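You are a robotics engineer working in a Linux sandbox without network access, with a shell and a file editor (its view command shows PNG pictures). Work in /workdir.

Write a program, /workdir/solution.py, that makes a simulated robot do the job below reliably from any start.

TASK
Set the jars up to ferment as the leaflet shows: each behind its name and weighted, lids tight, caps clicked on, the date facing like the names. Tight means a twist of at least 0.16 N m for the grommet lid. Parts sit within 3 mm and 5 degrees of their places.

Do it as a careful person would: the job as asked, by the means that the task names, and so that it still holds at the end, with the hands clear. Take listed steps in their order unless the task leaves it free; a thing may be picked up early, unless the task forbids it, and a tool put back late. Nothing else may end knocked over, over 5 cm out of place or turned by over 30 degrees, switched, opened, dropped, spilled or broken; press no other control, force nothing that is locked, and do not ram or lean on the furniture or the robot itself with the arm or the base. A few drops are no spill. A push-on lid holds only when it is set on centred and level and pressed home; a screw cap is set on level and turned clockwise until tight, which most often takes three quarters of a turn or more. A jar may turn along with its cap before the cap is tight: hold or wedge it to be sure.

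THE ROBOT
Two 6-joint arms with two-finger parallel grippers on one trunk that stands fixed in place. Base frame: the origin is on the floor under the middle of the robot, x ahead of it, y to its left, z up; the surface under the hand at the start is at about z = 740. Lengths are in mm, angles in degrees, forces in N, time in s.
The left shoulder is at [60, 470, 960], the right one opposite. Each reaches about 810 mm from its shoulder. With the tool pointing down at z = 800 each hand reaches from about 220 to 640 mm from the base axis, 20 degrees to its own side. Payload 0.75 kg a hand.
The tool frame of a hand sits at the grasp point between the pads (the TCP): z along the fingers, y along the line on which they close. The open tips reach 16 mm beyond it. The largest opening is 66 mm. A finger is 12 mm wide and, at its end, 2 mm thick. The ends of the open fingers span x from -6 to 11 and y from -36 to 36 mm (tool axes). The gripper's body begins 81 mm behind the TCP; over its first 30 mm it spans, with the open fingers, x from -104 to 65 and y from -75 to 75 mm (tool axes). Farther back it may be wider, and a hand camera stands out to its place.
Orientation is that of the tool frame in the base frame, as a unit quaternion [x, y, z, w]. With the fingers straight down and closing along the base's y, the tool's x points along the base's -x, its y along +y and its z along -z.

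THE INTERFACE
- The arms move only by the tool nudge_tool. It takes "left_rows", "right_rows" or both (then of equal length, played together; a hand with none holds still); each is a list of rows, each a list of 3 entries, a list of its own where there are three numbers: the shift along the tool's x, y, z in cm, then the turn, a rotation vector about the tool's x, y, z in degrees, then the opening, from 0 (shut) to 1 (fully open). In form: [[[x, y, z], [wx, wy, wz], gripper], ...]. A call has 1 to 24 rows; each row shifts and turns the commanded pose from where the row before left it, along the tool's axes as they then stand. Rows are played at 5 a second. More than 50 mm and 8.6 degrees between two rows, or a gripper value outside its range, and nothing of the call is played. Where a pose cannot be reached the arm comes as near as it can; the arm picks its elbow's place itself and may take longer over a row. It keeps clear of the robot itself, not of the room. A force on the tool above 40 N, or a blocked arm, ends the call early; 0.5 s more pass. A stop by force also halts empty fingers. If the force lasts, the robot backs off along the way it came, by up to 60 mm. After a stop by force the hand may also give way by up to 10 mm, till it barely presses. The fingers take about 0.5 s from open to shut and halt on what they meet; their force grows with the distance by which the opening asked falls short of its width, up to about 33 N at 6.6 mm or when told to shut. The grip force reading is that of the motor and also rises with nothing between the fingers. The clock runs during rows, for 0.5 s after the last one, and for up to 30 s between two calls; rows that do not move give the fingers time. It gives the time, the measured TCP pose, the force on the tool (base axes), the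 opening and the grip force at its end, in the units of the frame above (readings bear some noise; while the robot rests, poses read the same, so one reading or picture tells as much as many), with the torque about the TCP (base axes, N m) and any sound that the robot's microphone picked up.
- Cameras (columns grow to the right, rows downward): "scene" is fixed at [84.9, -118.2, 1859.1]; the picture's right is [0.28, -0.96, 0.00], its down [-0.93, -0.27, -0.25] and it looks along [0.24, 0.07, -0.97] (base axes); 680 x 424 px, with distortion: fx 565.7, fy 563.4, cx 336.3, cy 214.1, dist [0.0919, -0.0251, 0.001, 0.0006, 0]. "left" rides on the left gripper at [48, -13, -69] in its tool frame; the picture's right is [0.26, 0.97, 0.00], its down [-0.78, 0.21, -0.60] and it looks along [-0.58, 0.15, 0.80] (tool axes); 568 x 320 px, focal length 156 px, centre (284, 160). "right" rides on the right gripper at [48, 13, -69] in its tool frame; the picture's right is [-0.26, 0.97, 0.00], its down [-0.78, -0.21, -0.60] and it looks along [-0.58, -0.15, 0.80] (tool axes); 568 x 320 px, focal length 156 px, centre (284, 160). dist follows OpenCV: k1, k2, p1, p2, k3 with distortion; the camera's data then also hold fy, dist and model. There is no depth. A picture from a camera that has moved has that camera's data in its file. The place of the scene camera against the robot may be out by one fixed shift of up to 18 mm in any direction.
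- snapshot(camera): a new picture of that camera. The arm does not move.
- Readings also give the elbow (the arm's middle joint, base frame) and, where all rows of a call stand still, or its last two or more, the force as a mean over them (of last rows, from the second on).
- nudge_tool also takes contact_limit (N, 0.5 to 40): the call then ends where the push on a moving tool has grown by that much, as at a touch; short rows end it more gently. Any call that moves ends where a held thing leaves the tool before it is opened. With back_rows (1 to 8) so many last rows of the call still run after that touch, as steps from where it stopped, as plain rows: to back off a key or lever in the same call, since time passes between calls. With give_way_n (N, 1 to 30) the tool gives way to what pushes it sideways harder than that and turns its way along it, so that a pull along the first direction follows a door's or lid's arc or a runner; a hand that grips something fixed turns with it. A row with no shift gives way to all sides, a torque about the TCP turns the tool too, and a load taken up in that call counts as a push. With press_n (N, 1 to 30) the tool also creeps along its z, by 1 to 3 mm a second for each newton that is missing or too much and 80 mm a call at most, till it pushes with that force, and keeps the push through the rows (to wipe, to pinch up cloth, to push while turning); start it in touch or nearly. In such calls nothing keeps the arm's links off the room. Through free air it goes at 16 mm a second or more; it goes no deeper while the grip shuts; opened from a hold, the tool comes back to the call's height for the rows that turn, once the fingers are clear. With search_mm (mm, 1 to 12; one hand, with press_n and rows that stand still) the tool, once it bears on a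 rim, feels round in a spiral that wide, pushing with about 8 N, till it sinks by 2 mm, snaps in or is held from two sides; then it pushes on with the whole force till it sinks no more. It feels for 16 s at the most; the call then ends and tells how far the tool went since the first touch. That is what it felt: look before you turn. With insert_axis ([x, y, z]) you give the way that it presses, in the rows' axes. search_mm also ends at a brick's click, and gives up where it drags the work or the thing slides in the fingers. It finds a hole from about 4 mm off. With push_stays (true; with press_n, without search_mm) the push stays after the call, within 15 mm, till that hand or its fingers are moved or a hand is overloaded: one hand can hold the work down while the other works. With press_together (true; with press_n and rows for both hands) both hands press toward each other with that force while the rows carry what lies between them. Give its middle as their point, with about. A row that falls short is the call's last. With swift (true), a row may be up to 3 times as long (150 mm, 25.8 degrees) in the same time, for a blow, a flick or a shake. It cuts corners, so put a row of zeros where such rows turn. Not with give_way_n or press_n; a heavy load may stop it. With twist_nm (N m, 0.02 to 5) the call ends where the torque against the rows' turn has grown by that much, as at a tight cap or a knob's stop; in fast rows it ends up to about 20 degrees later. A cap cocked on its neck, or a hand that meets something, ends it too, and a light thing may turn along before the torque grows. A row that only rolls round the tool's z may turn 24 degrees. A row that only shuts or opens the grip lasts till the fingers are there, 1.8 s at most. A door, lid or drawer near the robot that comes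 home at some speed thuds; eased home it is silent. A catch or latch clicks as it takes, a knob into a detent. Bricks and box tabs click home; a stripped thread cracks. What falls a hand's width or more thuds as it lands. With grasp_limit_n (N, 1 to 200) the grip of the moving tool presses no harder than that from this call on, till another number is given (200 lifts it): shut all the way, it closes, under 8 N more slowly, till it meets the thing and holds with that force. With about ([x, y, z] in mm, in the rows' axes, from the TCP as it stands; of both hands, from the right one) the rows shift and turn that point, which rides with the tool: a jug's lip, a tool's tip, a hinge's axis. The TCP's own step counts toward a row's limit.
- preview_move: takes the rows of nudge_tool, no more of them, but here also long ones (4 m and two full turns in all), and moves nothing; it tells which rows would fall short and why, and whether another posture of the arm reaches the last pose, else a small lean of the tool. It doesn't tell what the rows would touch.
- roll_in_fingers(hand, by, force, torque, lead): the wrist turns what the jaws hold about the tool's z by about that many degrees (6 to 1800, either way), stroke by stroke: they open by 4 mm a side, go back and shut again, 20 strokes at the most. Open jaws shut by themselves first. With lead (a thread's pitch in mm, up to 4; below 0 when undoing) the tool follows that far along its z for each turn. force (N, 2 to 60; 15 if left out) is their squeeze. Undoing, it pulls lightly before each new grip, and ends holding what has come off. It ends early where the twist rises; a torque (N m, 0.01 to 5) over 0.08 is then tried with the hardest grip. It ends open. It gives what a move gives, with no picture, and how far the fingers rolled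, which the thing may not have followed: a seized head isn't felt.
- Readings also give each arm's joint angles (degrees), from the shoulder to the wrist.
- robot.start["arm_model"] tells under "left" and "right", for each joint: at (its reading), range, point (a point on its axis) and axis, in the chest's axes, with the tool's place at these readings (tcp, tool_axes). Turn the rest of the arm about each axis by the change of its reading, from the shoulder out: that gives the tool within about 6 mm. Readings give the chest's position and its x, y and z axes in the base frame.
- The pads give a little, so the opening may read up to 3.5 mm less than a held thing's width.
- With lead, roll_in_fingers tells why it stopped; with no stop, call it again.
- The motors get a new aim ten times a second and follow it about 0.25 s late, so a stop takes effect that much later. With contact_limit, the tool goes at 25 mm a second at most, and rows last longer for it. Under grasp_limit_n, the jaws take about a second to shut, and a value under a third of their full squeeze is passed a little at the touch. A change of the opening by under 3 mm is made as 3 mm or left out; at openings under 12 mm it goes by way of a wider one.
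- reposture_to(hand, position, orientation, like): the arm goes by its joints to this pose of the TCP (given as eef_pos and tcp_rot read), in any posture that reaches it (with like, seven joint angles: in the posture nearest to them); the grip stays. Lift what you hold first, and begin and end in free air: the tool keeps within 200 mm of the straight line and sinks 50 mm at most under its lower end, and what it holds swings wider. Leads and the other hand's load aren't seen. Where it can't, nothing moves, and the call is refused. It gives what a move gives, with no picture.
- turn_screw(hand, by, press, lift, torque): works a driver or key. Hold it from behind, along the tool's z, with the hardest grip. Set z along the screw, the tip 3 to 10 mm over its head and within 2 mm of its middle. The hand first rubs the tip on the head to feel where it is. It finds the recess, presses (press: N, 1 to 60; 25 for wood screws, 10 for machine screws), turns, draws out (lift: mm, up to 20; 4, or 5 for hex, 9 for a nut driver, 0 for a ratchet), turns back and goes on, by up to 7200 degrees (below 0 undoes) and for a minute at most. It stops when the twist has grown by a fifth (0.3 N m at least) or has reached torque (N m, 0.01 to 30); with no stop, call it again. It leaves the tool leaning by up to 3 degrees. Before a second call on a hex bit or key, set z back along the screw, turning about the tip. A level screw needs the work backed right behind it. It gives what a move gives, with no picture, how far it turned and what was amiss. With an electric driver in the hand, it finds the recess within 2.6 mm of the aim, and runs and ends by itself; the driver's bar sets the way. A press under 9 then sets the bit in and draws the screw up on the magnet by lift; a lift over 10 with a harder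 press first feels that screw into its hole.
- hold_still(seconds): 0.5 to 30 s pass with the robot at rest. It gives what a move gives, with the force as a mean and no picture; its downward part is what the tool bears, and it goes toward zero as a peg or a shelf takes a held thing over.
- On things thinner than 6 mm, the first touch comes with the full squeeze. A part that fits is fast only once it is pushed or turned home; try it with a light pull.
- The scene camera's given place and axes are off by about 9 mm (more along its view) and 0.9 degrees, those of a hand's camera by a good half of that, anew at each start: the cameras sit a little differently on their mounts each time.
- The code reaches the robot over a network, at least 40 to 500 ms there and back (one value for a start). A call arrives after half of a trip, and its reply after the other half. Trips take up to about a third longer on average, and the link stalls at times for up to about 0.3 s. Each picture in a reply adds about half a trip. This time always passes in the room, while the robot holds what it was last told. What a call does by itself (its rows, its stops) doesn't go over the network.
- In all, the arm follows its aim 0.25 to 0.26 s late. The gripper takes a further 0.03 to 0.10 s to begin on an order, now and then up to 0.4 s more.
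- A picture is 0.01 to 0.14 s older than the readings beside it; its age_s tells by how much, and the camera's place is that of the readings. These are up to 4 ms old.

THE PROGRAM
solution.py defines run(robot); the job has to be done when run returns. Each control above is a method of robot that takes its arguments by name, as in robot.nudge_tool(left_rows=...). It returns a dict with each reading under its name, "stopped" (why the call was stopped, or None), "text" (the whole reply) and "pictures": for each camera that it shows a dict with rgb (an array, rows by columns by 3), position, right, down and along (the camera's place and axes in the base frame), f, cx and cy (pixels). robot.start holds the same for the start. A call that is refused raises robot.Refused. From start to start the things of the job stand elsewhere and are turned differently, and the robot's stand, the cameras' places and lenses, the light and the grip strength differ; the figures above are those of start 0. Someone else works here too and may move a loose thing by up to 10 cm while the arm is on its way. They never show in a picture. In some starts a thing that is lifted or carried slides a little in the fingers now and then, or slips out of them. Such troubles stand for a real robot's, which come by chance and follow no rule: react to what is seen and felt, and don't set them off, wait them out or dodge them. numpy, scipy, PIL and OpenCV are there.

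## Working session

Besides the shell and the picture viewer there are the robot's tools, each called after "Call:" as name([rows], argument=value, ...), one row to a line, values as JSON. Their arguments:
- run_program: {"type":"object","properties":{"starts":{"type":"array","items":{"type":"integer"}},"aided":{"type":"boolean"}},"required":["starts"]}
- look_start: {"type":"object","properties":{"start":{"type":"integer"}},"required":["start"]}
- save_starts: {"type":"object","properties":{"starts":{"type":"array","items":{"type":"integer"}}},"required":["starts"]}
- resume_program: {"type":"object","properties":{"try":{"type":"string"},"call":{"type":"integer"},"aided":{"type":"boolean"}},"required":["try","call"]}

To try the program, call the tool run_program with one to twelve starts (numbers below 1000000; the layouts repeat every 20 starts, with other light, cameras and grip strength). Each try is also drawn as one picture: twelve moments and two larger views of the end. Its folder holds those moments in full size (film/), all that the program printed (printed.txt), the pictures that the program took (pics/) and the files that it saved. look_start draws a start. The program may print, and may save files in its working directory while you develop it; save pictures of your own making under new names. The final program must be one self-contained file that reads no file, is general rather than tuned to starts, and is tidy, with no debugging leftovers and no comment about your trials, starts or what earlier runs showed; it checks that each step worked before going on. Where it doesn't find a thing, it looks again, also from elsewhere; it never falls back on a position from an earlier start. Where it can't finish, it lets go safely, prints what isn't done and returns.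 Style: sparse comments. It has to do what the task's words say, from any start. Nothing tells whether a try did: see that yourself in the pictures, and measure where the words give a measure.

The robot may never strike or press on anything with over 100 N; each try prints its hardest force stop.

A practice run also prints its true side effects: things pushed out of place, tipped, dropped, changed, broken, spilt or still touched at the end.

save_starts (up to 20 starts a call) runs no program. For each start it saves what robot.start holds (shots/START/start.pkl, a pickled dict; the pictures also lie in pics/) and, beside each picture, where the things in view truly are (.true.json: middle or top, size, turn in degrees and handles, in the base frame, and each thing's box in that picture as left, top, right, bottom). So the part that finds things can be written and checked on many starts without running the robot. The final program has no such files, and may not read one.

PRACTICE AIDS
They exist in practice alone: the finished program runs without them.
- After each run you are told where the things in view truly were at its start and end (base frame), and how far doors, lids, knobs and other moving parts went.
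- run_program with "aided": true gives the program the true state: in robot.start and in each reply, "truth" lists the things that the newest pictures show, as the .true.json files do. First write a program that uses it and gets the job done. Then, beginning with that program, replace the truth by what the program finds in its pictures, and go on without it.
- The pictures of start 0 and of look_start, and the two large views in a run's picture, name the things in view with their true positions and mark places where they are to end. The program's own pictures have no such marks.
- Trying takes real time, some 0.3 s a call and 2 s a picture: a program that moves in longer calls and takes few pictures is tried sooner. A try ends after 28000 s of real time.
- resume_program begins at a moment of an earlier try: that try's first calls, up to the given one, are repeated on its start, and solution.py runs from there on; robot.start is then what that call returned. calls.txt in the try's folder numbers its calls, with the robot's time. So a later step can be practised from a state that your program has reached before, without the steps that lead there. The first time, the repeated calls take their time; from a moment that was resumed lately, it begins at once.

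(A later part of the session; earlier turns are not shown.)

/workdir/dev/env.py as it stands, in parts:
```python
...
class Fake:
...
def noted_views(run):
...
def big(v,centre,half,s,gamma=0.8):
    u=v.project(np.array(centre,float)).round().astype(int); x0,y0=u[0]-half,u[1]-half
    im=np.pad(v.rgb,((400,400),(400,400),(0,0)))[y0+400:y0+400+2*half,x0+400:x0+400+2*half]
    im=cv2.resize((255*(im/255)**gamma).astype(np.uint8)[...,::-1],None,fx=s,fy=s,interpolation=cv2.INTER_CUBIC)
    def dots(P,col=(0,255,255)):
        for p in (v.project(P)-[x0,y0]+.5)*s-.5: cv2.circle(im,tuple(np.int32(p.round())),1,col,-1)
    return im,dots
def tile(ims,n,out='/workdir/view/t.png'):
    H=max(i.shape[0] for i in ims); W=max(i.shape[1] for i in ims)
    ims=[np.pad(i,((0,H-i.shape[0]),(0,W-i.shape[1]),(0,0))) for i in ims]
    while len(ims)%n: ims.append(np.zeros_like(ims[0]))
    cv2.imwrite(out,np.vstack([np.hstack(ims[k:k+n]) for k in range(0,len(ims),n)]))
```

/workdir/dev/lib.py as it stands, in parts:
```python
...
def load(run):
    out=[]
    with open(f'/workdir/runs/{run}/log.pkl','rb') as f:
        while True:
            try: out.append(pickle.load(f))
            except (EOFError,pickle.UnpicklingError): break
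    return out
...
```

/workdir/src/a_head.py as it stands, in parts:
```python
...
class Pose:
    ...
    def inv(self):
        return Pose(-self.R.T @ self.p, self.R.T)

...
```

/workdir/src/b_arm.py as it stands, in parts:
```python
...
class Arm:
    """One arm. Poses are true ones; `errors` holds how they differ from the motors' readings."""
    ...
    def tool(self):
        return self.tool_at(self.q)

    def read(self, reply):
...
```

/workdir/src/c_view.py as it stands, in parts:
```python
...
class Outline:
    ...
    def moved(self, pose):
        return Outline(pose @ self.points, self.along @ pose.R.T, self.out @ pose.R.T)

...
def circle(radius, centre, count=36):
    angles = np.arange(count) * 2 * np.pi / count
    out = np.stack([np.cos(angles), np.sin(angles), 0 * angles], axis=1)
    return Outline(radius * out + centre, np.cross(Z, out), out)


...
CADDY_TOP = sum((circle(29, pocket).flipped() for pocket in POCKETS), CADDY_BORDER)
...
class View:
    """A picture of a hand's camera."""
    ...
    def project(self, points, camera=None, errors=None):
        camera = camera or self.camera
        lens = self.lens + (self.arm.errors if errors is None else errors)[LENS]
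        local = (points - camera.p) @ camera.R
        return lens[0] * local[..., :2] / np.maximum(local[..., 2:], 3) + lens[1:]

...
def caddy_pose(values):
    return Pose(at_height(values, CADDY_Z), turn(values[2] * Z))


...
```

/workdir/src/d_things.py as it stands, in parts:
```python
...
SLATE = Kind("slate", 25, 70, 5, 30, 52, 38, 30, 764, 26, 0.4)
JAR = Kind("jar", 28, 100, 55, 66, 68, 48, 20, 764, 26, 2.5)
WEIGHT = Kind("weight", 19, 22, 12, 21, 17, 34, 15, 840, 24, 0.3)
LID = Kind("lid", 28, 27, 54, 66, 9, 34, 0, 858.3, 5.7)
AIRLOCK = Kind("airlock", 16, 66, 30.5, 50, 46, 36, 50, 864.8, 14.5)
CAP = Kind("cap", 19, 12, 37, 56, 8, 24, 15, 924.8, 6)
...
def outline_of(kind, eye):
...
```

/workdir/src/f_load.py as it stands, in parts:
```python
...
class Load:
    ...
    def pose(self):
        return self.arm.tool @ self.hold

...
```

```bash
cd /workdir && cat src/e_plan.py src/f_load.py
```

```text
def clearance(points, blocks):
    return min(block.distance(points).min() for block in blocks)


def hand_points(opening):
    sections = np.array([[[-1.5, 0, 16.8], [5.3, 0, 16.8], [5.3, 2.2, 16.8], [-1.5, 2.2, 16.8]],
                         [[-18, 4.6, -30], [18, 4.6, -30], [18, 23, -30], [-18, 23, -30]],
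                         [[-25, 7, -55], [33, 7, -55], [33, 39, -55], [-25, 39, -55]]])
    finger = np.vstack([np.linspace(a, b, 6).reshape(-1, 3) for a, b in zip(sections, sections[1:])]) + opening / 2 * Y
    body = grid([-38, 0, 38], np.linspace(-75, 75, 7), [-81])
    bracket = grid([-104, -82, -60], [-28, 0, 28], [-81])
    camera = grid([28, 48, 68], [-36, -12, 12, 36], [-62])
    return np.vstack([finger, finger * [1, -1, 1], body, bracket, camera])


def thing_points(kind):
    if kind is SLATE:
        return grid([0], [-25, 0, 25], [0, 35])
    return np.vstack([np.zeros(3)] + [circle(kind.radius, z * Z, 12).points for z in (0, kind.height / 2)])


def grip_pose(kind, place, yaw, lean):
    axes = pointing(yaw, lean)
    return Pose(place + kind.pads * Z - axes @ PAD, axes)


def stance(arm, kind, place, lean, blocks):
    """The cost and yaw of the best way for the hand to hold a thing at a place, if there is one."""
    outward = heading(place.p - arm.shoulder)
    yaws = outward + np.arange(-90, 91, 15)
    if kind is SLATE:
        yaws = [heading(place.R[:, 0]) - 90 * arm.side]
    found, hand = [], hand_points(kind.gap)
    for yaw in sorted(yaws, key=lambda yaw: abs(yaw - outward)):
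        tool = grip_pose(kind, place.p, yaw, lean)
        if arm.reaches(tool, 3) and arm.reaches(tool.shifted(kind.lift * Z), 3):
            room = clearance(tool @ hand, blocks)
            if room > 1.5:
                found.append((abs(yaw - outward) / 12 + 2 * max(12 - room, 0), yaw))
            if room > 12:
                break
    return min(found, default=None)


@dataclass
class Leg:
    """One arm takes a thing to a place."""
    cost: float
    arm: Arm
    lean: float
    take_yaw: float
    put_yaw: float
    place: Pose


def least_lean(arm, kind, places):
    """How far the hand has to lean outward to get there at all."""
    leans = np.radians(np.arange(0, 61, 5))
    away = np.linalg.norm((places - arm.shoulder - arm.errors[BASE])[..., :2], axis=-1, keepdims=True)
    up = places[..., 2:] + kind.pads + kind.lift - arm.shoulder[2] + (HAND + PAD[2]) * np.cos(leans)
    return 5 * np.sum(np.hypot(away - (HAND + PAD[2]) * np.sin(leans), up) > 600, axis=-1)


def plan_leg(arm, kind, start, place, most, blocks, take_blocks):
    least = max(least_lean(arm, kind, start.p), least_lean(arm, kind, place.p))
    legs = []
    for lean in np.arange(least, min(most, least + 20) + 1, 5):
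        put = stance(arm, kind, place, lean, blocks)
        take = put and stance(arm, kind, start, lean, take_blocks)
        if take:
            legs.append(Leg(0.6 * lean + take[0] + put[0], arm, lean, take[1], put[1], place))
            if take[0] + put[0] < 3:
                break
    return min(legs, key=lambda leg: leg.cost, default=None)


def plan_route(arms, thing, seat, blocks, seat_blocks, spots):
    """The next leg on a thing's way to its seat: straight there, or to a spot where it is taken anew."""
    kind = thing.kind
    direct = [plan_leg(arm, kind, thing.pose, seat, kind.lean, seat_blocks, blocks) for arm in arms]
    routes = [(leg.cost, leg) for leg in direct if leg]
    if kind not in (SLATE, AIRLOCK) and not any(cost < 18 for cost, _ in routes):
        room = np.min([block.distance(spots + Z) for block in blocks], axis=0) - kind.radius
        spots, room = spots[room > 6], room[room > 6]
        way = np.linalg.norm(spots - thing.pose.p, axis=1)
        for first in arms:
            for second in arms:
                leans = [np.maximum(least_lean(arm, kind, spots), least_lean(arm, kind, end.p))
                         for arm, end in ((first, thing.pose), (second, seat))]
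                guess = leans[0] + 2 * leans[1] + np.maximum(22 - room, 0) + 0.02 * way
                order = [k for k in np.argsort(guess) if leans[0][k] <= 35 and leans[1][k] <= kind.lean]
                for k in order[:4] + order[4:80:8]:
                    spot = Pose(spots[k])
                    one = plan_leg(first, kind, thing.pose, spot, 35, blocks, blocks)
                    two = one and plan_leg(second, kind, spot, seat, kind.lean, seat_blocks, blocks)
                    if two:
                        routes.append((18 + 0.5 * one.cost + two.cost + 0.2 * guess[k], one))
    if not routes:
        raise Trouble(f"no arm can bring the {thing} to its place")
    return min(routes, key=lambda route: route[0])[1]


def plan_path(arm, goal, points, blocks, floor):
    """Joint values that take `points` of the tool up, over the blocks and down to `goal`; far ways over `floor`."""
    def raised(pose, z):
        pose, inward = Pose(at_height(pose.p, max(z, pose.p[2])), pose.R), unit(at_height(arm.shoulder - pose.p, 0))
        while not arm.reaches(pose) and arm.joints_for(pose)[2] < 40:
            pose = pose.shifted(5 * inward)
        return pose

    def room(path, floor=0):
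        swept = np.array([arm.tool_at(q) @ points for q in path])
        return min(clearance(swept, blocks), swept[..., 2].min() - floor)

    start, best = arm.goal, None
    ends = min(room([arm.aim]), room([arm.joints_for(goal)]), 8)
    for z in np.arange(min(start.p[2], goal.p[2]), 1090, 15):
        up, over = raised(start, z), raised(goal, z)
        across = arm.sweep(arm.joints_for(up), arm.joints_for(over))
        path = arm.line(start, up, 120) + across + arm.line(over, goal, 120)
        score = min(room(across, floor if norm((goal.p - start.p)[:2]) > 70 else 0) - 14, room(path) - ends + 1)
        if best is None or score > best[0]:
            best = score, path
        if score >= 0:
            break
    if best[0] < -8:
        raise Trouble("there is no free way for the hand")
    return best[1]


@dataclass
class Load:
    """A thing between the fingers."""
    arm: Arm
    thing: Thing
    hold: Pose  # in the tool's frame

    @property
    def pose(self):
        return self.arm.tool @ self.hold

    @property
    def held(self):
        return abs(self.arm.opening - self.thing.kind.width) < 4

    def tool_for(self, pose):
        return pose @ self.hold.inv()

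    def move(self, *poses, **options):
        self.arm.move(*map(self.tool_for, poses), **options)

    def settle(self, pose, within, tries):
        self.arm.settle(self.tool_for(pose), within, self.hold.p, tries)

    def bear(self, force, aside=np.zeros(3)):
        """Presses the thing down with that force; 0 just carries it."""
        self.arm.press((self.thing.kind.weight * (force <= 0) - force) * Z + aside)

    def sight(self, view):
        """Measures how the thing sits in the fingers. Gives the parts of the picture that are hidden."""
        kind, pose = self.thing.kind, view.tool @ self.hold
        outline = outline_of(kind, pose.inv() @ view.camera.p)
        pose, met = fit(view, outline, pose, [1.5, 0.7, 1, 0.7, 2, 0.5], view.hidden, kind.pads * Z)
        if met > 0.4:
            self.hold = view.tool.inv() @ pose
        self.met = met
        return view.cover(view.hidden.copy(), view.tool @ self.hold @ bulk(kind))

    def peck(self, rim):
        """Comes down lightly on the rim of a seat. True if the thing went in."""
        self.move(rim.shifted(6 * Z), speed=40)
        self.move(rim.shifted(-2 * Z), speed=18)
        for force in (1.5, 3, 4.5):
            self.bear(force)
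            if self.pose.p[2] < rim.p[2] - 3.3:
                return True
            if self.arm.force[2] > 4.5:
                break
        self.arm.push = self.thing.kind.weight * Z
        return False

    def lower(self, seat):
        """Goes down till the thing stands. True if that is at the seat."""
        self.arm.push = np.zeros(3)
        self.move(seat.shifted(-Z), speed=30)
        for force in (2, 4, 7, 10):
            self.bear(force)
            if self.pose.p[2] < seat.p[2] + 2.5 and (force > 2 or self.arm.force[2] > 3):
                return True
        return False

    def steer(self, seat, force, aside=np.zeros(3)):
        """Presses down, and makes up for the hand's drift to the side."""
        drift = at_height(self.pose.p - seat.p, 0)
        self.arm.aim = self.arm.joints_for(self.arm.goal.shifted(-0.6 * drift))
        self.bear(force, aside)
```

```bash
cd /workdir && cat src/g_job.py
```

```text
PLACES = np.vstack([POCKETS, SLOT])
NAMES = ("chili", "green", "carrot")  # from left to right
STEPS = ([(SLATE, 3, "")] + [(JAR, k, NAMES[k]) for k in (2, 1, 0)]
         + [(kind, k, "") for kind in (WEIGHT, LID) for k in (2, 1, 0)]
         + [(kind, k, "") for kind in (AIRLOCK, CAP) for k in (0, 1, 2)])
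SWING = 160  # degrees that the wrist turns to either side


class Missing(Trouble):
    def __init__(self, thing):
        super().__init__(f"the {thing} is not where it should be")
        self.thing = thing


class Job:
    def __init__(self, robot):
        self.robot = robot
        self.arms = [Arm(robot, "left"), Arm(robot, "right")]
        self.left, self.right = self.arms
        self.caddy = None
        self.views, self.things, self.fixtures = [], [], []
        self.stacks = [[] for _ in PLACES]
        self.load = None
        self.twists = []

    def park(self, arm):
        place = Pose(arm.shoulder + [250, 20 * arm.side, 50], pointing(0))
        if norm(arm.tool.p - place.p) > 30:
            self.travel(arm, place)

    def calibration_poses(self, arm, caddy):
        for turned, lean, distance, along in ((0, 10, 190, 20), (-45, 20, 125, 60), (55, 0, 135, 80),
                                              (10, -15, 130, 70), (85, 20, 150, 30), (0, 30, 140, -30)):
            for nearer in range(0, 200, 20):
                target = caddy @ [8, arm.side * (along + nearer), 0]
                axes = pointing(heading(target - arm.shoulder) + arm.side * turned, lean)
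                pose = Pose(target - axes @ [25, 0, distance], axes)
                if arm.reaches(pose, 6):
                    yield pose
                    break

    def calibrate(self, arm):
        known = self.caddy is not None
        views, matches = [], []
        for x, y in ((330, 110), (400, 150), (270, 80), (330, 250)):
            arm.move(Pose(np.array([x, arm.side * y, 1030.0]), pointing(0)), rest=1)
            view = arm.look()
            match_fingers(arm, [view])
            view.update()
            rough = spot_caddy(view)
            match = rough is not None and match_caddy(view, caddy_pose(rough))
            if match:
                break
        else:
            raise Trouble("the caddy was not found")
        views, matches = [view], [match]
        values = self.caddy_values if known else rough
        spread = np.full(3, 0.01) if known else np.array([40, 40, 8])
        values, _ = calibrate(arm, views, matches, values, spread)
        for pose in self.calibration_poses(arm, caddy_pose(values)):
            arm.move(pose, rest=1)
            views.append(arm.look())
            matches.append(match_caddy(views[-1], caddy_pose(values)))
            match_fingers(arm, views)
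            values, miss = calibrate(arm, views, matches, values, spread)
        self.caddy_values, self.caddy = values, caddy_pose(values)
        self.views += views

    def blocks(self, *without):
        if self.caddy is None:
            return [Block(Pose(np.zeros(3)), 900, 900, 0, 900)]
        caddy = Block(self.caddy @ Pose(8 * X), 52, 150, 0, CADDY_Z)
        return [caddy] + self.fixtures + [thing.block for thing in self.things if thing not in without]

    def note_fixtures(self):
        """The robot's platform, the leaning leaflet, and the stands of the airlocks and the slate."""
        self.board = self.caddy
        self.fixtures = [Block(Pose(np.zeros(3)), 172, 700, 0, 825)]
        self.fixtures += [Block(self.board @ Pose(np.array([352.0 + 25 * k, -338, 0])), 115, 230, 0, 830 + 60 * k)
                          for k in range(4)]
        self.fixtures += [Block(Pose(thing.pose.p, self.board.R), 18, 36, 0, 778)
                          for thing in self.things if thing.kind in (SLATE, AIRLOCK)]

    def spots(self):
        return self.board @ grid(np.arange(-78, 181, 6), np.arange(-330, 331, 12), [MAT_Z - CADDY_Z])

    def loose(self, kind=None):
        placed = sum(self.stacks, [])
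        return [thing for thing in self.things if thing not in placed and kind in (None, thing.kind)]

    def travel(self, arm, goal):
        load = self.load if self.load and self.load.arm is arm else None
        points = hand_points(arm.opening if load else max(arm.grip, arm.opening))
        if load:
            points = np.vstack([points, load.hold @ thing_points(load.thing.kind)])
        others = [thing for thing in self.loose() if not load or thing is not load.thing]
        floor = max((thing.block.top for thing in others), default=0)
        arm.follow(plan_path(arm, goal, points, self.blocks(load and load.thing), floor))

    def base(self, kind, place):
        """The thing that the next one is set on, if it isn't the caddy."""
        stack = self.stacks[place]
        return None if kind in (SLATE, JAR) else stack[0] if kind in (WEIGHT, LID) else stack[-1]

    def seat(self, kind, place):
        base = self.base(kind, place)
        return Pose(at_height(base.pose.p if base else self.caddy @ PLACES[place], kind.seat), self.caddy.R)

    def locate(self, view, thing, reach, hidden=None):
        outline = outline_of(thing.kind, thing.pose.inv() @ view.camera.p)
        hidden = view.hidden if hidden is None else hidden
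        pose, met = sight(view, outline, thing.pose, reach, hidden, 3.0 * (thing.kind is SLATE))
        if met > 0.45:
            thing.pose = pose
        self.met = met
        return met > 0.45

    def locate_caddy(self, view, place, hidden):
        outline = CADDY_TOP + SLOT_RIM
        outline = outline[np.linalg.norm(outline.points - PLACES[place], axis=1) < 85]
        for thing in sum(self.stacks, []):
            view.cover(hidden, thing.pose @ bulk(thing.kind)[bulk(thing.kind)[:, 2] >= 0])
        pose, met = sight(view, outline, self.caddy, 4, hidden, 0.7)
        if met > 0.45:
            self.caddy = pose
        self.met = met
        return met > 0.45

    def grasp(self, arm, thing, yaw, lean):
        """Looks at the thing from close by and shuts the fingers on it."""
        kind, expected = thing.kind, thing.pose.p
        self.park(self.arms[arm is self.left])
        arm.grip = kind.gap
        hover = grip_pose(kind, expected, yaw, lean).shifted(kind.lift * Z)
        self.travel(arm, hover)
        arm.settle(hover, 3, tries=2)
        if not self.locate(arm.look(), thing, 8) or norm(thing.pose.p - expected) > 7:
            raise Missing(thing)
        if kind is SLATE:
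            yaw += wrap(2 * (thing.pose.yaw + 90 - yaw)) / 2
        grip = grip_pose(kind, thing.pose.p, yaw, lean)
        arm.settle(grip.shifted((kind.lift - 6) * Z), 1.2)
        for _ in range(4):
            arm.move(grip, speed=50)
            miss = (arm.tool @ PAD - grip @ PAD) @ turn(yaw * Z)
            if np.all(abs(miss) < [2.2, 2.5, 1.8]):
                break
            arm.trim += np.clip(0.6 * (arm.aim - arm.q), -1, 1)
            arm.move(grip.shifted(8 * Z), speed=50)
        else:
            raise Trouble(f"the fingers did not get round the {thing}")
        hold = arm.tool.inv() @ Pose(thing.pose.p, turn(arm.tool.yaw * Z) if kind is not SLATE else thing.pose.R)
        hold.p[1] = 0
        arm.fingers(0)
        self.load = Load(arm, thing, hold)
        if not self.load.held:
            raise Trouble(f"the fingers missed the {thing}")
        return self.load

    def let_go(self):
        """Opens the fingers on the standing thing, draws back and sees where it is."""
        load, arm, thing = self.load, self.load.arm, self.load.thing
        arm.drag[:] = 0
        load.bear(1)
        thing.pose = Pose(at_height(load.pose.p, thing.pose.p[2]), turn(load.pose.yaw * Z))
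        arm.fingers(thing.kind.gap)
        arm.push, self.load = np.zeros(3), None
        arm.move(arm.goal.shifted(thing.kind.lift * Z), speed=60, rest=1)
        if not self.locate(arm.look(), thing, 6):
            raise Missing(thing)

    def set_down(self, place):
        load = self.load
        self.travel(load.arm, load.tool_for(place.shifted(25 * Z)))
        load.settle(place.shifted(25 * Z), 3, 2)
        load.sight(load.arm.look())
        if not load.lower(place):
            raise Trouble(f"the {load.thing} cannot be set down")
        load.thing.pose = place
        self.let_go()

    def aim_at(self, place, axes):
        """Holds the load beside its seat and measures both in one picture."""
        load, arm, kind = self.load, self.load.arm, self.load.thing.kind
        base, seat = self.base(kind, place), Pose(self.seat(kind, place).p, axes)
        tool = load.tool_for(seat.shifted((kind.depth + 20) * Z))
        for aside in (1, -1, 0):
            beside = tool.shifted(aside * arm.side * (2 * kind.radius + 8) * tool.R[:, 1] * (kind is not SLATE))
            points = np.vstack([hand_points(kind.width), load.hold @ thing_points(kind)])
            if aside and not (arm.reaches(beside, 2) and clearance(beside @ points, self.blocks(load.thing)) > 8):
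                continue
            self.travel(arm, beside)
            arm.settle(beside, 4, tries=1)
            view = arm.look()
            hidden = load.sight(view)
            if self.locate(view, base, 5, hidden) if base else self.locate_caddy(view, place, hidden):
                return Pose(self.seat(kind, place).p, self.caddy.R if kind is SLATE else axes)
        raise Trouble(f"the seat of the {load.thing} is not in sight")

    def insert(self, place, axes):
        """Sets the load into its seat, feeling for the way in."""
        load, kind = self.load, self.load.thing.kind
        for attempt in range(12):
            seat = self.aim_at(place, axes)
            spread = min(0.25 * attempt, 1.6) * turn(137.5 * attempt * Z)[:, 0]
            rim = seat.shifted(kind.depth * Z + spread)
            load.move(rim.shifted(16 * Z), rim.shifted(10 * Z), speed=70)
            load.settle(rim.shifted(10 * Z), 0.5, 6)
            if any(load.peck(rim) for _ in range(3)) and load.lower(seat):
                load.thing.pose = seat
                return seat
            load.arm.push = kind.weight * Z
            load.move(rim.shifted(16 * Z), speed=40)
        raise Trouble(f"the {load.thing} did not go into its seat")

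    def centre(self, seat):
        """Sets the weight down anew till it lies in the middle."""
        load = self.load
        for _ in range(8):
            miss = at_height(load.pose.p - seat.p, 0)
            if norm(miss) < 0.9:
                break
            goal = Pose(at_height((load.arm.goal @ load.hold).p - 0.6 * miss, seat.p[2]), seat.R)
            load.arm.push = np.zeros(3)
            load.move(goal.shifted(7 * Z), speed=40)
            load.lower(goal)

    def screw(self, place, seat):
        """Turns the lid down, pressing the jar against its pocket so that it can't turn along."""
        lid, arm = self.load.thing, self.load.arm
        inward, yaw = unit(at_height(arm.shoulder - seat.p, 0)), seat.yaw
        free, tight = [], 0
        for down, aside in ((4, 0), (8, 6), (11, 7.5), (14, 9)):
            load = self.load or self.grasp(arm, lid, yaw, 0)
            seat = Pose(lid.pose.p, turn(yaw * Z))
            load.move(seat, speed=30)
            load.bear(down, aside * inward)
            turned = 0
            while turned < 2 * SWING and tight < 2:
                turned = min(turned + (80 if not aside else 10 if tight else 32), 2 * SWING)
                z = max(seat.p[2] - PITCH * turned / 360, TIGHT_Z)
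                load.move(Pose(at_height(seat.p, z), turn((yaw - turned) * Z)), rest=bool(aside))
                twist = arm.torque[2]
                self.twists.append((down, turned, twist, load.pose.p - seat.p))
                if not aside:
                    free.append(twist)
                tight = tight + 1 if twist > min(np.median(free), 0.12) + 0.18 else 0
            lid.pose = Pose(at_height(seat.p, TIGHT_Z if tight else z))
            load.move(Pose(lid.pose.p, turn((yaw - turned + 1.5 * bool(tight)) * Z)))
            height = load.pose.p[2]
            self.let_go()
            if tight >= 2 and abs(height - TIGHT_Z) < 2.5:
                return
        raise Trouble("the lid did not get tight")

    def click(self, seat):
        load, arm = self.load, self.load.arm
        before = arm.snaps
        for force in range(6, 29, 3):
            load.steer(seat, force)
            if arm.snaps > before:
                break
        for force in np.arange(force - 6, 1, -6):
            load.steer(seat, force)
        load.steer(seat, 1)
        self.let_go()
        if arm.snaps == before:
            raise Trouble("the cap did not click")

    def fit_in(self, kind, place, label=""):
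        """Brings a thing of that kind to its place and fixes it there."""
        thing = None
        for _ in range(10):
            try:
                seat = self.seat(kind, place)
                choice = [thing] if thing else [thing for thing in self.loose(kind) if thing.label == label]
                thing = min(choice, key=lambda thing: norm(thing.pose.p - seat.p))
                leg = plan_route(self.arms, thing, seat, self.blocks(thing), self.blocks(thing, *self.stacks[place]),
                                 self.spots())
                self.leg = leg
                load = self.grasp(leg.arm, thing, leg.take_yaw, leg.lean)
                load.arm.push = kind.weight * Z
                load.arm.move(load.arm.goal.shifted(kind.lift * Z), speed=60)
                if leg.place is not seat:
                    self.set_down(Pose(leg.place.p, turn(leg.put_yaw * Z)))
                    continue
                yaw = heading(seat.p - leg.arm.shoulder) + SWING if kind is LID else leg.put_yaw
                seat = self.insert(place, seat.R if kind is SLATE else turn(yaw * Z))
                if kind is WEIGHT:
                    self.centre(seat)
                if kind is LID:
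                    self.screw(place, seat)
                elif kind is CAP:
                    self.click(seat)
                else:
                    self.let_go()
                self.stacks[place].append(thing)
                return
            except Missing as missing:
                self.seek(missing.thing)
        raise Trouble(f"the {kind.name} did not get to its place")

    def work(self):
        self.survey()
        for kind, place, label in STEPS:
            self.fit_in(kind, place, label)
        for arm in self.arms:
            self.park(arm)
```

```bash
cd /workdir && cat dev/rec.py dev/y1.py dev/y2.py dev/state.py dev/lib.py dev/env.py dev/build.sh
```

```text
import pickle as _pk, os as _os
class Recorder:
    def __init__(self, robot):
        self._r = robot; self.start = robot.start; self.Refused = robot.Refused
        self._f = open('log.pkl', 'wb'); self.n = 0; self.last = robot.start
        self._put(('start', {}, robot.start))
    def _put(self, x):
        _pk.dump(x, self._f); self._f.flush()
    def note(self, tag, **kw):
        self._put(('note', tag, kw))
    def __getattr__(self, name):
        fn = getattr(self._r, name)
        def call(**kw):
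            try:
                r = fn(**kw)
            except self.Refused as e:
                self._put(('refused', (name, kw), str(e))); raise
            self.n += 1; self.last = r
            self._put((name, kw, r)); return r
        return call


import time as _time, traceback as _tb
KINDS={'jar':JAR,'weight':WEIGHT,'lid':LID,'airlock':AIRLOCK,'cap':CAP,'slate':SLATE}
_log=open('log.txt','w')
def log(*a): print(*a,file=_log,flush=True)
def foot(t): return np.array(t['centre'])-KINDS[t['name'].split()[-1]].height/2*Z
class Dev(Job):
    def truth(self,kind,near,label=None):
        T=[t for t in self.robot.last.get('truth',[]) if t['name'].endswith(kind.name) and (not label or label in t['name'])]
        return min(T,key=lambda t:norm(foot(t)-near),default=None)
    def vs(self,thing,p):
        t=self.truth(thing.kind,p,thing.label)
        return f"est-true {p-foot(t)} tilt {t.get('tilt')}" if t else ''
    def note(self,view,tag,thing,prior,hold=None):
        self.robot.note('view',name=tag,kind=thing.kind.name,label=thing.label,c=prior.p,R=prior.R,arm=view.arm.name,errors=view.arm.errors.copy(),q=view.q,opening=view.opening,hold=hold and (hold.p,hold.R),load=self.load and (self.load.thing.kind.name,self.load.hold.p,self.load.hold.R))
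    def locate(self,view,thing,reach,hidden=None):
        prior=thing.pose; ok=super().locate(view,thing,reach,hidden); self.note(view,'locate',thing,prior)
        log(f'   {self.robot.n} locate {thing} {self.met:.2f} moved',thing.pose.p-prior.p,self.vs(thing,thing.pose.p)); return ok
    def locate_caddy(self,view,place,hidden):
        prior=self.caddy; ok=super().locate_caddy(view,place,hidden); log(f'   {self.robot.n} caddy {self.met:.2f}',self.caddy.p,round(self.caddy.yaw,1)); return ok
    def grasp(self,arm,thing,yaw,lean):
        log(f'  {self.robot.n} t={self.robot.last.get("clock")} grasp {thing} {arm.name} lean {lean} at',thing.pose.p,'to',self.leg.place.p,'trim',arm.trim)
        load=super().grasp(arm,thing,yaw,lean); log('   hold',load.hold.p,'open',arm.opening); return load
    def insert(self,place,axes):
        seat=super().insert(place,axes); log(f'   {self.robot.n} seated',self.load.pose.p-seat.p,'F',self.load.arm.force,self.vs(self.load.thing,self.load.pose.p)); return seat
    def screw(self,place,seat):
        self.twists=[]
        try: super().screw(place,seat)
        finally: log('   twists',' '.join(f'{d}/{a}:{t:.2f}/{p[2]:.0f}' for d,a,t,p in self.twists))
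    def let_go(self):
        log('   let go at',self.load.pose.p-self.load.thing.pose.p,'F',self.load.arm.force); super().let_go()
    def fit_in(self,kind,place,label=''):
        log(f'== {self.robot.n} {kind.name} {place}'); self.save(); super().fit_in(kind,place,label)
    def save(self):
        self.robot.note('state',n=self.robot.n,job={k:v for k,v in self.__dict__.items() if 0},caddy=(self.caddy.p,self.caddy.R),board=(self.board.p,self.board.R),fixtures=[(b.pose.p,b.pose.R,b.half_x,b.half_y,b.radius,b.top) for b in self.fixtures],
            things=[(t.kind.name,t.pose.p,t.pose.R,t.label) for t in self.things],stacks=[[self.things.index(t) for t in s] for s in self.stacks],arms=[{k:v for k,v in a.__dict__.items() if k not in('robot','reply')} for a in self.arms])
    def restore(self):
        S=_pk.loads(STATE); self.caddy=Pose(*S['caddy']); self.board=Pose(*S['board']); self.fixtures=[Block(Pose(*b[:2]),*b[2:]) for b in S['fixtures']]
        self.things=[Thing(KINDS[k],Pose(p,R),l) for k,p,R,l in S['things']]; self.stacks=[[self.things[k] for k in s] for s in S['stacks']]
        for a,d in zip(self.arms,S['arms']): a.__dict__.update(d)
        self.robot.n=S['n']; del STEPS[:sum(map(len,self.stacks))]
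_sight,_peck,_steer=Load.sight,Load.peck,Load.steer
def sight_(self,view):
    old=self.hold; r=_sight(self,view); d=old.inv()@self.hold; JOB.note(view,'held',self.thing,view.tool@old,old)
    log(f'   {JOB.robot.n} held {self.met:.2f} shift',d.p,'turn',turn_of(d.R),JOB.vs(self.thing,self.pose@[0,0,self.thing.kind.height/2]-self.thing.kind.height/2*Z),'est tilt',round(self.pose.tilt,1)); return r
def peck_(self,rim):
    r=_peck(self,rim); out=unit(at_height(rim.p-self.arm.shoulder,0)); e=self.pose.p-rim.p; log('    peck',r,np.array([e@out,e@np.cross(Z,out),e[2]]),'F',self.arm.force[2],'push',self.arm.push[2]); return r
def steer_(self,seat,force,aside=np.zeros(3)):
    _steer(self,seat,force,aside); log('    press',force,self.pose.p-seat.p,self.arm.force,self.arm.snaps)
Load.sight,Load.peck,Load.steer=sight_,peck_,steer_
def run(robot):
    global JOB
    np.set_printoptions(precision=1,suppress=True,linewidth=200); t0=_time.time()
    JOB=job=Use(Recorder(robot))
    if 'STATE' in globals(): job.restore(); job.survey=lambda:None
    try: job.work(); log('DONE')
    except Exception as e: log(_tb.format_exc()[-900:]); print('FAILED',repr(e)[:150])
    log('real',round(_time.time()-t0),'calls',job.robot.n)
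class Use(Dev):
    def survey(self):
        robot=self.robot; seen={}
        for arm,other in ((self.left,self.right),(self.right,self.left)):
            self.park(other); self.calibrate(arm)
            if not self.fixtures: self.note_fixtures()
            for x,y,yaw in ((40,130,-10),(30,260,0),(90,330,-35)):
                for back in range(0,300,15):
                    p=self.caddy@[x,arm.side*y-50*(arm.side<0),0]; p[2]=1000; p+=back*unit(at_height(arm.shoulder-p,0)); g=Pose(p,pointing(arm.side*yaw,0))
                    if arm.reaches(g,6): break
                arm.move(g,rest=1); v=arm.look(); self.views.append(v)
                for t in robot.last['truth']:
                    k=KINDS.get(t['name'].split()[-1])
                    if k: seen[tuple(t['centre'])]=Thing(k,Pose(foot(t),turn((t['yaw']+90)*(k is SLATE)*Z)),t['name'].split()[-2] if k is JAR else '')
        robot.note('survey',views=[(v.arm.name,v.q,v.opening,v.rgb.astype(np.uint8),v.lens) for v in self.views],errors={a.name:a.errors for a in self.arms},caddy=self.caddy_values,things=[(t.kind.name,t.pose.p,t.label) for t in seen.values()])
        self.things=list(seen.values()); self.note_fixtures(); log(len(self.things),'things')
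    def seek(self,thing):
        T=[t for c in ('scene','left','right') for t in self.robot.snapshot(camera=c)['truth'] if t['name'].endswith(thing.kind.name) and thing.label in t['name']]
        T=[t for t in T if all(norm(foot(t)-o.pose.p)>15 for o in self.things if o is not thing and o.kind is thing.kind)]
        t=min(T,key=lambda t:norm(foot(t)-thing.pose.p)); log('  SEEK',thing,thing.pose.p,'->',foot(t),t['yaw'],t.get('tilt')); thing.pose=Pose(foot(t),turn((t['yaw']+90)*(thing.kind is SLATE)*Z))
import sys,pickle
sys.path.insert(0,'/workdir/dev')
from lib import load
S=[r for n,t,r in load(sys.argv[1]) if n=='note' and t=='state' and r['n']==int(sys.argv[2])][-1]
open('/workdir/dev/_state.py','w').write('\nSTATE=%r\n'%pickle.dumps(S))
import pickle, numpy as np, cv2, json
from scipy.spatial.transform import Rotation as Rot
np.set_printoptions(precision=2,suppress=True,linewidth=200)
def load(run):
    out=[]
    with open(f'/workdir/runs/{run}/log.pkl','rb') as f:
        while True:
            try: out.append(pickle.load(f))
            except (EOFError,pickle.UnpicklingError): break
    return out
def shots(run):
    L=load(run); last=L[0][2]; out=[]; cmd={}
    for n,kw,r in L:
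        if n=='note':
            if kw=='cmd': cmd[r['h']]=r
            continue
        if n=='refused' or n=='preview_move': continue
        if n=='snapshot':
            c=kw['camera']; out.append(dict(cam=c,pic=r['pictures'][c],st=last,rep=r,cmd=cmd.get(c)))
        else: last=r
    return L[0][2],out
def fk_nom(h,q):
    sg=1 if h=='left' else -1
    a=np.radians(q)
    Rz=lambda t:Rot.from_rotvec([0,0,t]).as_matrix(); Ry=lambda t:Rot.from_rotvec([0,t,0]).as_matrix(); Rx=lambda t:Rot.from_rotvec([t,0,0]).as_matrix()
    R=Rz(-sg*a[0])@Ry(a[1]); p=np.array([60,sg*470,960.])+R@[60,0,300]; e=p
    R=R@Ry(a[3]-np.pi/2); p=p+R@[300,0,0]
    R=R@Rx(-sg*a[4])@Ry(a[5])@Rx(-sg*a[6]); p=p+R@[199.7,0,0]
    return p,R@np.array([[0,0,1],[0,1,0],[-1,0,0]]),e
def plot(panels,out='/workdir/view/t.png',W=1300,H=150):
    """panels: list of lists of 1-d arrays"""
    ims=[]
    for P in panels:
        im=np.full((H,W,3),255,np.uint8); lo=min(np.nanmin(a) for a in P); hi=max(np.nanmax(a) for a in P)+1e-9
        for a,col in zip(P,((0,0,0),(0,0,255),(255,0,0),(0,160,0),(200,0,200))):
            pts=np.c_[40+np.arange(len(a))*(W-50)/max(len(a)-1,1),H-6-(np.array(a)-lo)/(hi-lo)*(H-12)].round().astype(np.int32)
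            cv2.polylines(im,[pts],False,col,1,cv2.LINE_AA)
            for p in pts: cv2.circle(im,tuple(p),1,col,-1)
        cv2.putText(im,'%.2f'%hi,(0,12),0,.4,(0,0,0)); cv2.putText(im,'%.2f'%lo,(0,H-4),0,.4,(0,0,0)); im[-1]=128; ims.append(im)
    cv2.imwrite(out,np.vstack(ims))
import glob, sys, os
sys.path.insert(0,'/workdir/dev')
from lib import load
exec(''.join(open(f).read() for f in sorted(glob.glob('/workdir/src/[a-y]_*.py'))))
np.set_printoptions(precision=2,suppress=True,linewidth=200)
class Fake:
    def __init__(s,start): s.start=start
def noted_views(run):
    L=load(run); start=L[0][2]; out=[]; n=0
    for name,kw,r in L[1:]:
        if name=='note':
            if kw=='view':
                arm=Arm(Fake(start),r['arm']); arm.errors=r['errors']
                v=View(arm,pic,r['q'],r['opening']); v.note=r; v.n=n; v.truth=truth; out.append(v)
            continue
        if name=='refused': continue
        n+=1
        if name=='snapshot': pic=r['pictures'][kw['camera']]; truth=r.get('truth')
    return start,out
def big(v,centre,half,s,gamma=0.8):
    u=v.project(np.array(centre,float)).round().astype(int); x0,y0=u[0]-half,u[1]-half
    im=np.pad(v.rgb,((400,400),(400,400),(0,0)))[y0+400:y0+400+2*half,x0+400:x0+400+2*half]
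    im=cv2.resize((255*(im/255)**gamma).astype(np.uint8)[...,::-1],None,fx=s,fy=s,interpolation=cv2.INTER_CUBIC)
    def dots(P,col=(0,255,255)):
        for p in (v.project(P)-[x0,y0]+.5)*s-.5: cv2.circle(im,tuple(np.int32(p.round())),1,col,-1)
    return im,dots
def tile(ims,n,out='/workdir/view/t.png'):
    H=max(i.shape[0] for i in ims); W=max(i.shape[1] for i in ims)
    ims=[np.pad(i,((0,H-i.shape[0]),(0,W-i.shape[1]),(0,0))) for i in ims]
    while len(ims)%n: ims.append(np.zeros_like(ims[0]))
    cv2.imwrite(out,np.vstack([np.hstack(ims[k:k+n]) for k in range(0,len(ims),n)]))
#!/bin/sh
# build.sh [dev files]: concatenates the sources into solution.py
cd /workdir && cat src/[a-y]_*.py "$@" > solution.py && python -c "import ast;ast.parse(open('solution.py').read())"
```

```bash
cd /workdir && cat > dev/w1.py <<'EOF'
exec(open('/workdir/dev/env.py').read())
start,V=noted_views(sys.argv[1])
K={k.name:k for k in (SLATE,JAR,WEIGHT,LID,AIRLOCK,CAP)}
ims=[]
for v in V:
    if v.n not in map(int,sys.argv[2:]): continue
    n=v.note; k=K[n['kind']]; pose=Pose(n['c'],n['R'])
    im,dots=big(v,pose@[0,0,k.height*.6],60,4)
    dots(outline_of(k,pose.inv()@v.camera.p).moved(pose).points)
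    cv2.putText(im,f"{v.n} {n['name']} {k.name}",(4,16),0,.5,(0,0,255))
    ims.append(im)
    print(v.n,[t for t in v.truth if t['name'].endswith(k.name)][:1], v.tool.p, v.tool.yaw)
tile(ims,3)
EOF
python dev/w1.py 019_start1 45 57 81; ls runs/019_start1 runs/019_start1/pics | head -60
```

```text
45 [{'name': 'date slate', 'centre': [400.0, -355.0, 789.0], 'size': [50.0, 6.0, 70.0], 'yaw': -90.0, 'tilt': 0, 'foot_top_z': [754.0, 824.0]}] [ 397.28 -354.9   853.46] 90.06666828242587
57 [{'name': 'date slate', 'centre': [400.0, -355.0, 789.0], 'size': [50.0, 6.0, 70.0], 'yaw': -90.0, 'tilt': 0, 'foot_top_z': [754.0, 824.0]}] [ 398.62 -356.22  856.18] 90.03716722793148
81 [{'name': 'date slate', 'centre': [400.0, -355.0, 789.0], 'size': [50.0, 6.0, 70.0], 'yaw': -90.0, 'tilt': 0, 'foot_top_z': [754.0, 824.0]}] [ 398.98 -355.58  855.58] 89.74488173384336
runs/019_start1:
calls.txt
film
film.png
log.pkl
log.txt
pics
printed.txt
solution.py

runs/019_start1/pics:
000_left.json
000_left.png
000_right.json
000_right.png
000_scene.json
000_scene.png
003_left.json
003_left.png
006_left.json
006_left.png
009_left.json
009_left.png
011_left.json
011_left.png
014_left.json
014_left.png
016_left.json
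016_left.png
019_left.json
019_left.png
021_left.json
021_left.png
024_left.json
024_left.png
026_left.json
026_left.png
030_right.json
030_right.png
033_right.json
033_right.png
035_right.json
035_right.png
038_right.json
038_right.png
040_right.json
040_right.png
043_right.json
043_right.png
045_right.json
045_right.png
048_right.json
048_right.png
050_right.json
050_right.png
052_right.json
052_right.png
056_right.json
056_right.png
057_scene.json
```

View /workdir/view/t.png

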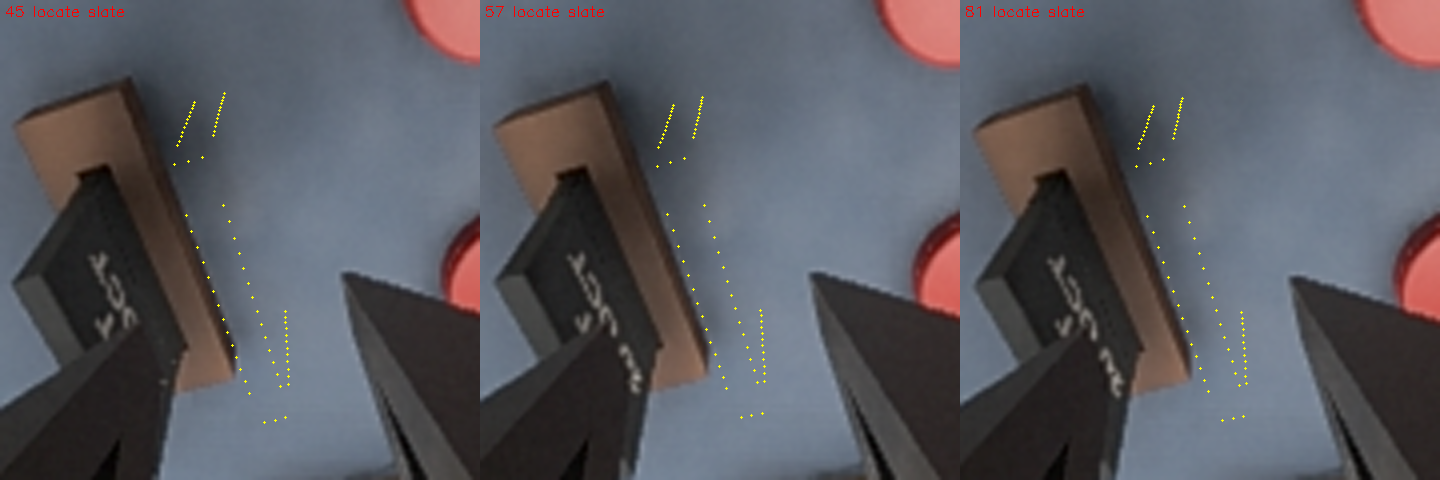

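```bash
cd /workdir && cat > dev/w2.py <<'EOF'
exec(open('/workdir/dev/env.py').read())
L=load(sys.argv[1]); start=L[0][2]
S=[r for n,t,r in L if n=='note' and t=='survey'][0]
print(S['errors'],S['caddy'])
print([t for t in start['truth'] if 'caddy' in t['name']])
arms={n:Arm(Fake(start),n) for n in ('left','right')}
for n in arms: arms[n].errors=S['errors'][n]
ims=[]
for name,q,op,rgb,lens in S['views']:
    v=View(arms[name],dict(rgb=rgb,f=lens[0],cx=lens[1]+.5,cy=lens[2]+.5),q,op)
    im=np.ascontiguousarray(rgb[...,::-1])
    for p in v.project(caddy_pose(S['caddy'])@CADDY_TOP.points): cv2.circle(im,tuple(np.int32(p.round())),0,(0,255,255),-1)
    ims.append(cv2.resize(im,None,fx=.7,fy=.7,interpolation=cv2.INTER_AREA))
tile(ims,4)
EOF
python dev/w2.py 019_start1
```

```text
{'left': array([-0.01,  1.28, -0.5 , -4.9 , -3.25, -1.52, -0.01,  0.01,  6.55, -0.04,  0.07,  0.05,  5.04, -5.15,  1.72,  0.16,  0.63, -0.75, -0.  ,  0.29]), 'right': array([ 2.3 , -0.35, -0.13, -2.05,  0.84,  3.64, 37.23,  3.26, -1.24,  0.24, -0.2 , -0.1 ,  0.46,  3.21,  7.28, -0.52, -0.38, -0.4 , -0.08,  0.05])} [375.4  -89.86   1.56]
[]
```

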